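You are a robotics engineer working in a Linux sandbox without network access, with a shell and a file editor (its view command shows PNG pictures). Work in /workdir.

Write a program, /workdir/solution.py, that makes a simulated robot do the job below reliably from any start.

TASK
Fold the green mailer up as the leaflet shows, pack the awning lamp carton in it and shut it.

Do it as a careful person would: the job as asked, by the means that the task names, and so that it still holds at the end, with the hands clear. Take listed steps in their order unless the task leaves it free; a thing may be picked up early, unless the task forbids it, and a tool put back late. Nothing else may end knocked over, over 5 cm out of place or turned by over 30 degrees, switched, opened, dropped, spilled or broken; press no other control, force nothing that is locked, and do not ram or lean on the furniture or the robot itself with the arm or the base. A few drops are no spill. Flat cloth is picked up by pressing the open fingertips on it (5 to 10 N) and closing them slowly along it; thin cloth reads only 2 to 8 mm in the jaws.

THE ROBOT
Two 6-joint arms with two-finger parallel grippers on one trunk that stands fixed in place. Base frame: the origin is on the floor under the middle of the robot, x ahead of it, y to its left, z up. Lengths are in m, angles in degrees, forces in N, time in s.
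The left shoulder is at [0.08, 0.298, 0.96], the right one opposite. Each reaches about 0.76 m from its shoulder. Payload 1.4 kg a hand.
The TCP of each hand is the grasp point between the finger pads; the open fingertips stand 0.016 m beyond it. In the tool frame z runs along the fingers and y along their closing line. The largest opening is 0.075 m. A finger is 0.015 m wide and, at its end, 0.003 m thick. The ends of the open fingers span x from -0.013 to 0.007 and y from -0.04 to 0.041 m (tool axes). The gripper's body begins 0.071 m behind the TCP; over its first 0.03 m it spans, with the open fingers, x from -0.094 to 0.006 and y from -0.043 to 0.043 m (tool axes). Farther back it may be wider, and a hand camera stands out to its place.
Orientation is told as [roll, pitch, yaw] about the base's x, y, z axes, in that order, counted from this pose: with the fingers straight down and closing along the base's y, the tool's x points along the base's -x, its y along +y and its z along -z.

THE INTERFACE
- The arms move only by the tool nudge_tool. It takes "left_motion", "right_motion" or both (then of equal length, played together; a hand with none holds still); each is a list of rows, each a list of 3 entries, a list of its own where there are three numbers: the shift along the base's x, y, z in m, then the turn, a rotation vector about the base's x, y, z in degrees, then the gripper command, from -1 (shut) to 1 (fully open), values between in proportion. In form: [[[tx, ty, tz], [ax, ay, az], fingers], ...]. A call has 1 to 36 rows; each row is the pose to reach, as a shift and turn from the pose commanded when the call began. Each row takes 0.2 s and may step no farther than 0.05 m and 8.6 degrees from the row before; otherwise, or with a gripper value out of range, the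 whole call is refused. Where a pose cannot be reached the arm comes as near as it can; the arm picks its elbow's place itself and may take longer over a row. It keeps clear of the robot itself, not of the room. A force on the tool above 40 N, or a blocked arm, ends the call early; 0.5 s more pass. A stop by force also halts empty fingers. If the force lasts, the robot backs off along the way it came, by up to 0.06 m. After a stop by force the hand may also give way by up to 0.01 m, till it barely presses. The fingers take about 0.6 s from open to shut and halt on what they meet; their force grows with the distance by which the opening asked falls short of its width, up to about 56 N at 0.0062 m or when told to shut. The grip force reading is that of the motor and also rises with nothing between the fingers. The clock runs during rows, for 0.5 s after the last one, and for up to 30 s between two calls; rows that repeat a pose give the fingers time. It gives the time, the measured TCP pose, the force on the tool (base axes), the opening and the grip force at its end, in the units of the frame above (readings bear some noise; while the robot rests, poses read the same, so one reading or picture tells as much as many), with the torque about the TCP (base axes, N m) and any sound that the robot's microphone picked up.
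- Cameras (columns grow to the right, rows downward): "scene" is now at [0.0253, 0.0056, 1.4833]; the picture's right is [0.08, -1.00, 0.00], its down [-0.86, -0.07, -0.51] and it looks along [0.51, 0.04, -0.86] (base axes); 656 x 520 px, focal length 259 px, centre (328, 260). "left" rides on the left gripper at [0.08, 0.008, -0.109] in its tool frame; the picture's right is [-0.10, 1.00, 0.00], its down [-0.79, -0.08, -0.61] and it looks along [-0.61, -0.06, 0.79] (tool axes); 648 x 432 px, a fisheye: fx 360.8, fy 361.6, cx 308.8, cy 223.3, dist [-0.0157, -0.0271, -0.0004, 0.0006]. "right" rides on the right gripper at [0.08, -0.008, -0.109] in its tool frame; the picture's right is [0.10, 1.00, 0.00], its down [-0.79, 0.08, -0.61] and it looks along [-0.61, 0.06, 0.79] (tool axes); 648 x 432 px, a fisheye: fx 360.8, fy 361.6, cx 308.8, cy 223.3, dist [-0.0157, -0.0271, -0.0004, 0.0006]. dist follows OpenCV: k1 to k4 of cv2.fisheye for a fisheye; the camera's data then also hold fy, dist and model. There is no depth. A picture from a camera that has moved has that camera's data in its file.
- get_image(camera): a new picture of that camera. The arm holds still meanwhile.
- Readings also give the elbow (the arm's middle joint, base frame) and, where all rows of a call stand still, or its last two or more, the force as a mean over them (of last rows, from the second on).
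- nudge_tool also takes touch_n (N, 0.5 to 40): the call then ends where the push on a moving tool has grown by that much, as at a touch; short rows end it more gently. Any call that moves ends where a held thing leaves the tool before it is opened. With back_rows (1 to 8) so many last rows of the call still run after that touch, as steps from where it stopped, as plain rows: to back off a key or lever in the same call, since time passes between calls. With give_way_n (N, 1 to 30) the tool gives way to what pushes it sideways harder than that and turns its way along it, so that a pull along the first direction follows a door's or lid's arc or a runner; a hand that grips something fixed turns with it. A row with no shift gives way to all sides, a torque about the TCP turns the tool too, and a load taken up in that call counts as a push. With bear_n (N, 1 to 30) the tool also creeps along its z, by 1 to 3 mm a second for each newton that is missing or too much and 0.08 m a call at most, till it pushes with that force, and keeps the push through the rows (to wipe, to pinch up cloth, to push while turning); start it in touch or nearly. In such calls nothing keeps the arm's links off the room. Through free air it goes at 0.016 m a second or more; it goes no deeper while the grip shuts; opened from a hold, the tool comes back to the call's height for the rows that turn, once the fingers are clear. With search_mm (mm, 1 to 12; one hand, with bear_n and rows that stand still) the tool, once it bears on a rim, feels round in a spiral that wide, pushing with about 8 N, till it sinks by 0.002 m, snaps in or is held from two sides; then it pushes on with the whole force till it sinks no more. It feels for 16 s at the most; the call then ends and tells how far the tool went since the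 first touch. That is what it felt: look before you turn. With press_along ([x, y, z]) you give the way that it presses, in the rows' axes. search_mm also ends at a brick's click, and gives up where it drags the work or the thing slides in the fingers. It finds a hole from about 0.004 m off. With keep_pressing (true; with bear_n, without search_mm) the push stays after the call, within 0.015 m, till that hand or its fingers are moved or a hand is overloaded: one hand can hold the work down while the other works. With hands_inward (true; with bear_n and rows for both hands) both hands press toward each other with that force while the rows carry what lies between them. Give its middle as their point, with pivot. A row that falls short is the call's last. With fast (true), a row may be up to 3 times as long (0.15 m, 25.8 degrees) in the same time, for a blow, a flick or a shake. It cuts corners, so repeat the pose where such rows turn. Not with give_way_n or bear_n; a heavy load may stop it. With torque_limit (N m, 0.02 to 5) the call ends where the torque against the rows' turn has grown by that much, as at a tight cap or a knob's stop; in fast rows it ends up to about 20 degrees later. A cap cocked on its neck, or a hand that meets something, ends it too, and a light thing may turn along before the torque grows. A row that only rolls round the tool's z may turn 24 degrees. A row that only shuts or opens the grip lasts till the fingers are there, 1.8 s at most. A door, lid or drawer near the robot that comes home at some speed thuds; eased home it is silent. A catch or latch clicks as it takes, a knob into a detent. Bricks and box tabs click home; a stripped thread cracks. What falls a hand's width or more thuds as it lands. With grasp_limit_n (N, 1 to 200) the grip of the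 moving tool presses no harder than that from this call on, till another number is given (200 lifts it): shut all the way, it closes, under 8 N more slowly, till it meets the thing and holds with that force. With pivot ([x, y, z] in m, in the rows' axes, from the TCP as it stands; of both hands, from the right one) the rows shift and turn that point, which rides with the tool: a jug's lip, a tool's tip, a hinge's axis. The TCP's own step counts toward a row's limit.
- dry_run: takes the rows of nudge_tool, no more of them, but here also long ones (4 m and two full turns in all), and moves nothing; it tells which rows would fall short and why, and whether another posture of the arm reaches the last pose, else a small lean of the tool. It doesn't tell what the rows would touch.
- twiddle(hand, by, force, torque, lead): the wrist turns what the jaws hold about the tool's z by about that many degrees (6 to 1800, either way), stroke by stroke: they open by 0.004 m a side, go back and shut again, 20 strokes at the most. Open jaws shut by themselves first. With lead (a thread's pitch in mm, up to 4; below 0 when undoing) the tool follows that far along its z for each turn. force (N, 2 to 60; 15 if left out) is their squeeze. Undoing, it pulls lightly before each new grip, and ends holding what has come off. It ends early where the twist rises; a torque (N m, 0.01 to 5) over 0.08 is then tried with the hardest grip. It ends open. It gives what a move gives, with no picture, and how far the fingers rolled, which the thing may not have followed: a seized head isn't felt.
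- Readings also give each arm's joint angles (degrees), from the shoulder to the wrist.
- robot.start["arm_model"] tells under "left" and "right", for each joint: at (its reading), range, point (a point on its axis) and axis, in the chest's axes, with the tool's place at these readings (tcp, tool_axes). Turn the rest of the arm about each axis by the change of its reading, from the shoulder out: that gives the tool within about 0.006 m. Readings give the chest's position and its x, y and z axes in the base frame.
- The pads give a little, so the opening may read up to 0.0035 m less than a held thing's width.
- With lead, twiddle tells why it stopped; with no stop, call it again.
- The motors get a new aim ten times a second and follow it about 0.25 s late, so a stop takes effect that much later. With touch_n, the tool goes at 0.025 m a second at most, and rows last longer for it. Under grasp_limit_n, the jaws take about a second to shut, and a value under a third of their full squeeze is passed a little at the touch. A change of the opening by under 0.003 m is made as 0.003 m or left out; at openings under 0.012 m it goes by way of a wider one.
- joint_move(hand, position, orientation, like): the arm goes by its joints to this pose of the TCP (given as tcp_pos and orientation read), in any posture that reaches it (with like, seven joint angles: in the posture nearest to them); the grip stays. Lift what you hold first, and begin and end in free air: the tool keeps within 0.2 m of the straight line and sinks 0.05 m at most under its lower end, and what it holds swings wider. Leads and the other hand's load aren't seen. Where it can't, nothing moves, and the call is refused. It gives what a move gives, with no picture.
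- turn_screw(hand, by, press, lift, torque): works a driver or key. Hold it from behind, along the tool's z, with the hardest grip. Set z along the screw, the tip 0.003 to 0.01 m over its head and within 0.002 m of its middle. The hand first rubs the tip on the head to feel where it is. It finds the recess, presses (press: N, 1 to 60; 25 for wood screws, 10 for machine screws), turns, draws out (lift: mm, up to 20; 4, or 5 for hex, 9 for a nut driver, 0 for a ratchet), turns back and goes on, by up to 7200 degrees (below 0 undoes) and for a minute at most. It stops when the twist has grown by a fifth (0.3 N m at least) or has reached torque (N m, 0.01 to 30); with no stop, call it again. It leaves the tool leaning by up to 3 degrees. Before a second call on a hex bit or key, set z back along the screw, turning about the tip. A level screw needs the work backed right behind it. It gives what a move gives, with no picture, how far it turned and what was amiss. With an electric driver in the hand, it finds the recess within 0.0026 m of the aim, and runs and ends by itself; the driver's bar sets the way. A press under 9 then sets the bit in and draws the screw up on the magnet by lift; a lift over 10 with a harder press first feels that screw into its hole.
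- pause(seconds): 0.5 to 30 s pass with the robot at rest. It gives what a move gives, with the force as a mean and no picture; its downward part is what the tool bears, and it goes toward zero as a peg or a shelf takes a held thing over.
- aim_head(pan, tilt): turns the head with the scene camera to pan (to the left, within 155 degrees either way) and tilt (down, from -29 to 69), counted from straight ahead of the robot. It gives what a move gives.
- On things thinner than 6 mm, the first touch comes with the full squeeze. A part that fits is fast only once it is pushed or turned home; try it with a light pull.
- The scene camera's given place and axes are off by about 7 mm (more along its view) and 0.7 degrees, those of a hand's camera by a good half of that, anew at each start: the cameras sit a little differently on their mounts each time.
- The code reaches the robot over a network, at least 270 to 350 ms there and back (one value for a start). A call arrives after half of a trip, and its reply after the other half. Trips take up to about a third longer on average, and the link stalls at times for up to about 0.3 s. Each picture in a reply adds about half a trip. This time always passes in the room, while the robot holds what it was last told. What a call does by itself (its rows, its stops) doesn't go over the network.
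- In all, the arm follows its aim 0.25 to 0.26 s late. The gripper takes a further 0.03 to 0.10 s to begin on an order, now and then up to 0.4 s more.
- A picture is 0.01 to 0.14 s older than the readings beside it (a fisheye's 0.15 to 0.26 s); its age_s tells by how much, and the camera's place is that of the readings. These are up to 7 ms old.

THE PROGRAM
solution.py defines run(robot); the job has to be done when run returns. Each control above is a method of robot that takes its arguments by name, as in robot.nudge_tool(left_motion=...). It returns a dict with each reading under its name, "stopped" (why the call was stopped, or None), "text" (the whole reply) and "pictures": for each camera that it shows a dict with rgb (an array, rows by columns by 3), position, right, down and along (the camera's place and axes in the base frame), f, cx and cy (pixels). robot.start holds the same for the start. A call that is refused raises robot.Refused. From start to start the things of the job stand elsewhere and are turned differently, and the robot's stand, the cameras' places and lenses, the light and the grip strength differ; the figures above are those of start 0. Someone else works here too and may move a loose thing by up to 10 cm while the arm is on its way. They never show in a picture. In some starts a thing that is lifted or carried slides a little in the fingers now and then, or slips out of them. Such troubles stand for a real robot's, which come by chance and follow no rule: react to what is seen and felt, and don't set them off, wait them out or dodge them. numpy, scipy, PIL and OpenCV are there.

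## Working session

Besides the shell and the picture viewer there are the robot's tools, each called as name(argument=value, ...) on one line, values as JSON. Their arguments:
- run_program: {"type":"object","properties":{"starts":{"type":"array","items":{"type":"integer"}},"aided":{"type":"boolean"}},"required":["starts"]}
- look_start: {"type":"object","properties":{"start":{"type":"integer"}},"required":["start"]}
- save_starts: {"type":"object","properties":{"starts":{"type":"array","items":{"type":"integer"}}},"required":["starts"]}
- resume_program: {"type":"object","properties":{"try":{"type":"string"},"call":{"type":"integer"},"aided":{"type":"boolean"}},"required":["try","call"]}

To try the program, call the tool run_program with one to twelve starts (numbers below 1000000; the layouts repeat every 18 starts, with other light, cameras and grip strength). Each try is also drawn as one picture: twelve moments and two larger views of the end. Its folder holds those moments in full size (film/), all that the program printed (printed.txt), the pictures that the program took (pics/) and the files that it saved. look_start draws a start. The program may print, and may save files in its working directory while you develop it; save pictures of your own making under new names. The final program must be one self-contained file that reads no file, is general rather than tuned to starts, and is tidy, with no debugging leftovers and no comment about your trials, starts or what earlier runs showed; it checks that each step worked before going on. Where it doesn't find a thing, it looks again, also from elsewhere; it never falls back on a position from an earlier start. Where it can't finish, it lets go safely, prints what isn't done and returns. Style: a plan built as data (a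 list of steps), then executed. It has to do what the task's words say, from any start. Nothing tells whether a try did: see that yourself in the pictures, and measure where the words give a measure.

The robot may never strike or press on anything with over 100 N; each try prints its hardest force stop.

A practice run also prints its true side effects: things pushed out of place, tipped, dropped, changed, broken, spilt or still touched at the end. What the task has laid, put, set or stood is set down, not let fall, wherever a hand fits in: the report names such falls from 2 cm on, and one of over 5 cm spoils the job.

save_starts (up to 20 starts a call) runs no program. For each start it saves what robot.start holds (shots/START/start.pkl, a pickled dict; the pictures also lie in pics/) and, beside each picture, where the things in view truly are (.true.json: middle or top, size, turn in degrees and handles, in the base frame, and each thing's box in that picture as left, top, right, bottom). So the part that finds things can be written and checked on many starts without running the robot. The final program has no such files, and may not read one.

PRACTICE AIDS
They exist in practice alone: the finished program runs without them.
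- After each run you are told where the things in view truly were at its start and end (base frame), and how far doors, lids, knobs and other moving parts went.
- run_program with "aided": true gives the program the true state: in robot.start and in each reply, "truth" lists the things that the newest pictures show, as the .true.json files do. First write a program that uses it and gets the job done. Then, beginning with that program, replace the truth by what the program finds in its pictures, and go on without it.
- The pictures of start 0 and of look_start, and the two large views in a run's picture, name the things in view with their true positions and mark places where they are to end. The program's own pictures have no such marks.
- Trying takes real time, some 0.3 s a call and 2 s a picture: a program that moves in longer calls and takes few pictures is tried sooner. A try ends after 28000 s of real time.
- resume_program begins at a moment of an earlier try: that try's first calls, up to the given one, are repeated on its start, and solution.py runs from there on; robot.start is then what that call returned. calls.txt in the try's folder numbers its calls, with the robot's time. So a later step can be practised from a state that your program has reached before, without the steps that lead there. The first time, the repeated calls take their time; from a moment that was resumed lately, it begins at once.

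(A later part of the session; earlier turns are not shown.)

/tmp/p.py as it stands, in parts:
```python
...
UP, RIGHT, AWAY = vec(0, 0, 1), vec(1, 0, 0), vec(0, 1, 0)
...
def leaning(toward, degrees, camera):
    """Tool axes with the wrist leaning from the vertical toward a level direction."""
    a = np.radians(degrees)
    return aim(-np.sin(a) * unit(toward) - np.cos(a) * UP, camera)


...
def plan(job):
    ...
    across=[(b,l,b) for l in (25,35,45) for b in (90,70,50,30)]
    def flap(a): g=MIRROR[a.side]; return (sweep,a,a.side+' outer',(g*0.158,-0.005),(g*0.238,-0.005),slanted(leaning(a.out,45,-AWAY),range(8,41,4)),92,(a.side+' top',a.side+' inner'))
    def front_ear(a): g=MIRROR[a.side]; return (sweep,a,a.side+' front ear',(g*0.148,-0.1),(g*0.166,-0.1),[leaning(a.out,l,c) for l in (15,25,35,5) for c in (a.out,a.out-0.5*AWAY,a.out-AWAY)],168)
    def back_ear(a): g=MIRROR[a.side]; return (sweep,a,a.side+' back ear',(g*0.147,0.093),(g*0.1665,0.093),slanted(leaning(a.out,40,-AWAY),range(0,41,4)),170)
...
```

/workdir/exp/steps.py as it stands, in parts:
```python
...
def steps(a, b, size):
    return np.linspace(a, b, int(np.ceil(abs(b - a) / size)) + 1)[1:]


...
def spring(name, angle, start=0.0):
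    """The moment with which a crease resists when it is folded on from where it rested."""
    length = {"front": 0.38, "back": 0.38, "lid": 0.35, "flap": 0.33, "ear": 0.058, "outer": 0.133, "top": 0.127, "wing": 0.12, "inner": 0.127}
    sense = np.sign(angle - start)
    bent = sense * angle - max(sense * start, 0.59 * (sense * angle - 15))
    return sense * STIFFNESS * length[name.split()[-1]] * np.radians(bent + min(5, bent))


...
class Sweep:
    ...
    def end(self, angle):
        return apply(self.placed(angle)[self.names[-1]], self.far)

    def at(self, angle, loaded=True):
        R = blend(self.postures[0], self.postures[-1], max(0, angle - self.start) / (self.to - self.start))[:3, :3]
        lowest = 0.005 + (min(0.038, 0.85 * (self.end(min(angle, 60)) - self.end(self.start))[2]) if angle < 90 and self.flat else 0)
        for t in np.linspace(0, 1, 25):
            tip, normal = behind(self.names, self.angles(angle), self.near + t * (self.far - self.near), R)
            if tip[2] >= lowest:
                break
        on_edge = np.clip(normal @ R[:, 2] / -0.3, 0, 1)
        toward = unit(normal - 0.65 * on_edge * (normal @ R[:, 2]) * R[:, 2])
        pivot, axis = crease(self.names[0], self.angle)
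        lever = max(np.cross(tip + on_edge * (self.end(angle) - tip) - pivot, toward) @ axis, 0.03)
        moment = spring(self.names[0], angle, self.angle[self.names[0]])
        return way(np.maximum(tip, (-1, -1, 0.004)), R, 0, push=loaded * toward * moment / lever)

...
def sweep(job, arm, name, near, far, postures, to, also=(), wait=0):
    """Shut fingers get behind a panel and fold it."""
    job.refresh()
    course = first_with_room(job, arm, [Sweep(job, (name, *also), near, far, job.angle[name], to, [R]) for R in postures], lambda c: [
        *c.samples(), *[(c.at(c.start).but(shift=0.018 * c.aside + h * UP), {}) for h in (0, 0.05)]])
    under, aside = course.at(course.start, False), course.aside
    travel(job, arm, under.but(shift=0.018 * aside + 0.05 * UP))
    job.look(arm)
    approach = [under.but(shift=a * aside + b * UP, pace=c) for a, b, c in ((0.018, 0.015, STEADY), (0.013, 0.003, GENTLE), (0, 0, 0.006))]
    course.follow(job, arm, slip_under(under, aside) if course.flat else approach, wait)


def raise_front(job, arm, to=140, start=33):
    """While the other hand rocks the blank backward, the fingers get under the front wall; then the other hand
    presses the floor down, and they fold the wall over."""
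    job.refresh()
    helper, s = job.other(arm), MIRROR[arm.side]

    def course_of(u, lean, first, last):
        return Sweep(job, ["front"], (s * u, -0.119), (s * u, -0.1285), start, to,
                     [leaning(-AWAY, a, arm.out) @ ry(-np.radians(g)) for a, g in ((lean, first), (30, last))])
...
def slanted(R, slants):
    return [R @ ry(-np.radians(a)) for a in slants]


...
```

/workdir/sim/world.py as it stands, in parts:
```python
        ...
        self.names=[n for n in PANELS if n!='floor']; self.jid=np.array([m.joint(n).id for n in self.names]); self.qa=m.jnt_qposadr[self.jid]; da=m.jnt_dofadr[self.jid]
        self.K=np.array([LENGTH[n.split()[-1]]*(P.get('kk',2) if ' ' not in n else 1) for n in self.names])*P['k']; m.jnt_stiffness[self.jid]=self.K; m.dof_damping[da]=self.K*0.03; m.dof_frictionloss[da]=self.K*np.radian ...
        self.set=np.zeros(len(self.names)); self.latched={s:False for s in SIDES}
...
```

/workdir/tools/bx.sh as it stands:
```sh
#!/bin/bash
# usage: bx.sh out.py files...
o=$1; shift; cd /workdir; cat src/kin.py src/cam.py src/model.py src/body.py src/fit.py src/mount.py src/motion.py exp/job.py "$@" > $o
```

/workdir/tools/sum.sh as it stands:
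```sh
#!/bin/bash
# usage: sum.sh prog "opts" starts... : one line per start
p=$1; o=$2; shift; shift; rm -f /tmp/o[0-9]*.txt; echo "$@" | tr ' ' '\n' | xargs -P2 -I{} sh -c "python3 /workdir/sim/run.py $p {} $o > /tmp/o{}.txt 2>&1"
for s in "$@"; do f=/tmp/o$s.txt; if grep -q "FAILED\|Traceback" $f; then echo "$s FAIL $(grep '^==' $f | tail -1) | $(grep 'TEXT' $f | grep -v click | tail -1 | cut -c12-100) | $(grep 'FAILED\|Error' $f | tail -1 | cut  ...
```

```bash
cd /workdir
python3 - <<'E'
s=open('exp/steps.py').read()
s=s.replace("(min(0.038, 0.85 * (self.end(min(angle, 60)) - self.end(self.start))[2]) if angle","(0.85 * (self.end(min(angle, 60)) - self.end(self.start))[2] if angle")
s=s.replace('"front": 0.38, "back": 0.38, "lid": 0.35, "flap": 0.33','"front": 0.3, "back": 0.34, "lid": 0.28, "flap": 0.26')
s=s.replace("def raise_front(job, arm, to=140,","def raise_front(job, arm, to=136,")
s=s.replace("job.angle[name], to, [R]) for R in postures]","job.angle[name], to, np.reshape(R, (-1, 3, 3))) for R in postures]")
open('exp/steps.py','w').write(s)
s=open('exp/m6.py').read()
s=s.replace("(g*0.158,-0.005),(g*0.238,-0.005),slanted(leaning(a.out,45,-AWAY),range(8,41,4)),92,","(g*0.205,-0.005),(g*0.238,-0.005),slanted(leaning(a.out,45,-AWAY),range(8,41,4)),100,")
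s=s.replace("(g*0.148,-0.1),(g*0.166,-0.1),[leaning(a.out,l,c) for l in (15,25,35,5) for c in (a.out,a.out-0.5*AWAY,a.out-AWAY)],168)","(g*0.152,-0.086),(g*0.166,-0.086),[(leaning(0.6*a.out-AWAY,l+12,c),leaning(a.out,l,c)) for l in (15,25,35) for c in (a.out,a.out-0.5*AWAY,a.out-AWAY)],168)")
open('exp/m6.py','w').write(s)
E
sed -i "s/P.get('kk',2)/P.get('kk',1.4)/" sim/world.py
tools/bx.sh /tmp/p.py exp/steps.py exp/m6.py; tools/sum.sh /tmp/p.py "film=0 err=0.001 st=f place=[.41,.17,-90] range=[18,33]" 5 7 8 9 0 2 | cut -c1-240;  grep -A70 "== 19" /tmp/o7.txt | grep -v " to " | head -38| cut -c1-150
```

```text
5 ok clicks=2  sim 224 r
7 FAIL == 23 sweep left left front ear | left hand out of reach, approached as far as the arm can: rows 2 (left: the arm would mee | [49] FAILED stopped 132s @413,170,-89 l[-162,-91,61]w0 r[49,-6,6]w0 
8 ok clicks=2  sim 225 r
9 FAIL == 23 sweep left left front ear | left hand out of reach, approached as far as the arm can: rows 3 (left: the arm would mee | [49] FAILED stopped 130s @413,169,-89 l[-159,-93,47]w0 r[52,-3,6]w0 
0 FAIL == 26 raise_back left  | stopped in row 6 (left): 40 N, lag 0.010 L back ear|L1:77 L back ear|L4:38 floor|table:22 | [66] FAILED stopped 172s @406,169,-93 l[-105,48,39]w2 r[48,3,127]w0 back=57
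2 ok clicks=2  sim 223 r
== 19 sweep right right front ear
   option 7 of 9 0.012
[27] started 84s @415,169,-89 l[23,18,6]w0 r[150,-63,22]w0 RFE=17
[28] stage 87s @415,169,-89 l[23,18,6]w0 r[134,-35,26]w0 front=85 RFE=60
[29] stage 88s @415,169,-89 l[23,18,6]w0 r[109,-25,28]w0 RFE=97
[30] stage 90s @415,169,-89 l[23,18,6]w0 r[79,-34,26]w0 front=81 RFE=133
[31] stage 92s @414,170,-89 l[23,18,6]w0 r[64,-55,22]w0 front=76 RFE=166
[31] swept 92s @414,170,-89 l[23,18,6]w0 r[64,-55,22]w0 
[32] left 95s @414,170,-89 l[23,18,6]w0 r[143,-40,120]w0 RFE=91
== 20 sweep right right outer
[35] started 104s @414,170,-89 l[23,18,6]w0 r[222,-4,44]w0 RO=10 RT=7 RI=22
[36] stage 106s @414,170,-89 l[23,18,6]w0 r[151,-4,99]w0 RO=44 RT=24 RI=33
[37] stage 108s @414,170,-89 l[23,18,6]w0 r[92,-5,102]w0 RO=72 RT=31
[37] swept 108s @414,170,-89 l[23,18,6]w0 r[92,-5,102]w0 
[38] left 111s @413,170,-89 l[23,18,6]w0 r[222,-11,161]w0 RO=34 RT=13 RI=18
== 21 stand_by left 
== 22 hold right 
   option 2 of 12 0.016
[45] holds 126s @413,170,-89 l[-241,-36,153]w75 r[49,-6,6]w0 
== 23 sweep left left front ear
   option 8 of 9 0.005
   TEXT 49 left hand out of reach, approached as far as the arm can: rows 2 (left: the arm would meet the robot's body)
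[49] FAILED stopped 132s @413,170,-89 l[-162,-91,61]w0 r[49,-6,6]w0 

sim 132 real 15 {'k': 1.11, 'mu_f': 0.61, 'mu_c': 0.48, 'sett': 0.58}
```

```bash
cd /workdir; wc -l exp/*.py src/*.py sim/*.py tools/*
```

```text
    33 exp/basic.py
    34 exp/e1.py
    27 exp/e2.py
    31 exp/e3.py
    33 exp/e4.py
    48 exp/e5.py
    39 exp/e6.py
    61 exp/e7.py
    44 exp/e8.py
    31 exp/e9.py
     1 exp/fs.py
   113 exp/hands.py
    82 exp/job.py
    25 exp/m1.py
    21 exp/m1p.py
    25 exp/m2.py
    27 exp/m3.py
    27 exp/m4.py
    27 exp/m5.py
    25 exp/m6.py
     4 exp/r1.py
     1 exp/state119.py
   584 exp/steps.py
   425 exp/steps_c10a.py
   509 exp/steps_c12.py
   482 exp/steps_c13.py
   421 exp/steps_c8.py
   482 exp/steps_old6.py
    21 exp/x1.py
    10 exp/x2.py
     7 exp/x3.py
    15 exp/x4.py
    14 exp/x5.py
    20 exp/x6.py
    10 exp/z1.py
    37 exp/z2.py
    38 src/body.py
    35 src/cam.py
   128 src/fit.py
   133 src/kin.py
    67 src/model.py
   139 src/motion.py
    48 src/mount.py
    15 sim/run.py
   203 sim/world.py
     2 tools/build.sh
     3 tools/bx.sh
    29 tools/dev.py
    25 tools/dry.py
    17 tools/fake.py
    19 tools/frc.py
    11 tools/kk.py
    10 tools/lg.py
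     2 tools/lg.sh
     4 tools/many.sh
     4 tools/mm.sh
    16 tools/mont.py
     4 tools/par.sh
    15 tools/pr.py
     8 tools/rs.sh
    11 tools/st.py
     4 tools/sum.sh
    46 tools/t_clear.py
    24 tools/t_clear2.py
    15 tools/t_col.py
    22 tools/t_fit.py
    14 tools/t_force.py
    14 tools/t_layouts.py
    13 tools/t_lean.py
    19 tools/t_mount.py
    20 tools/t_outline.py
    13 tools/t_probe.py
     3 tools/tl.sh
  4989 total
```

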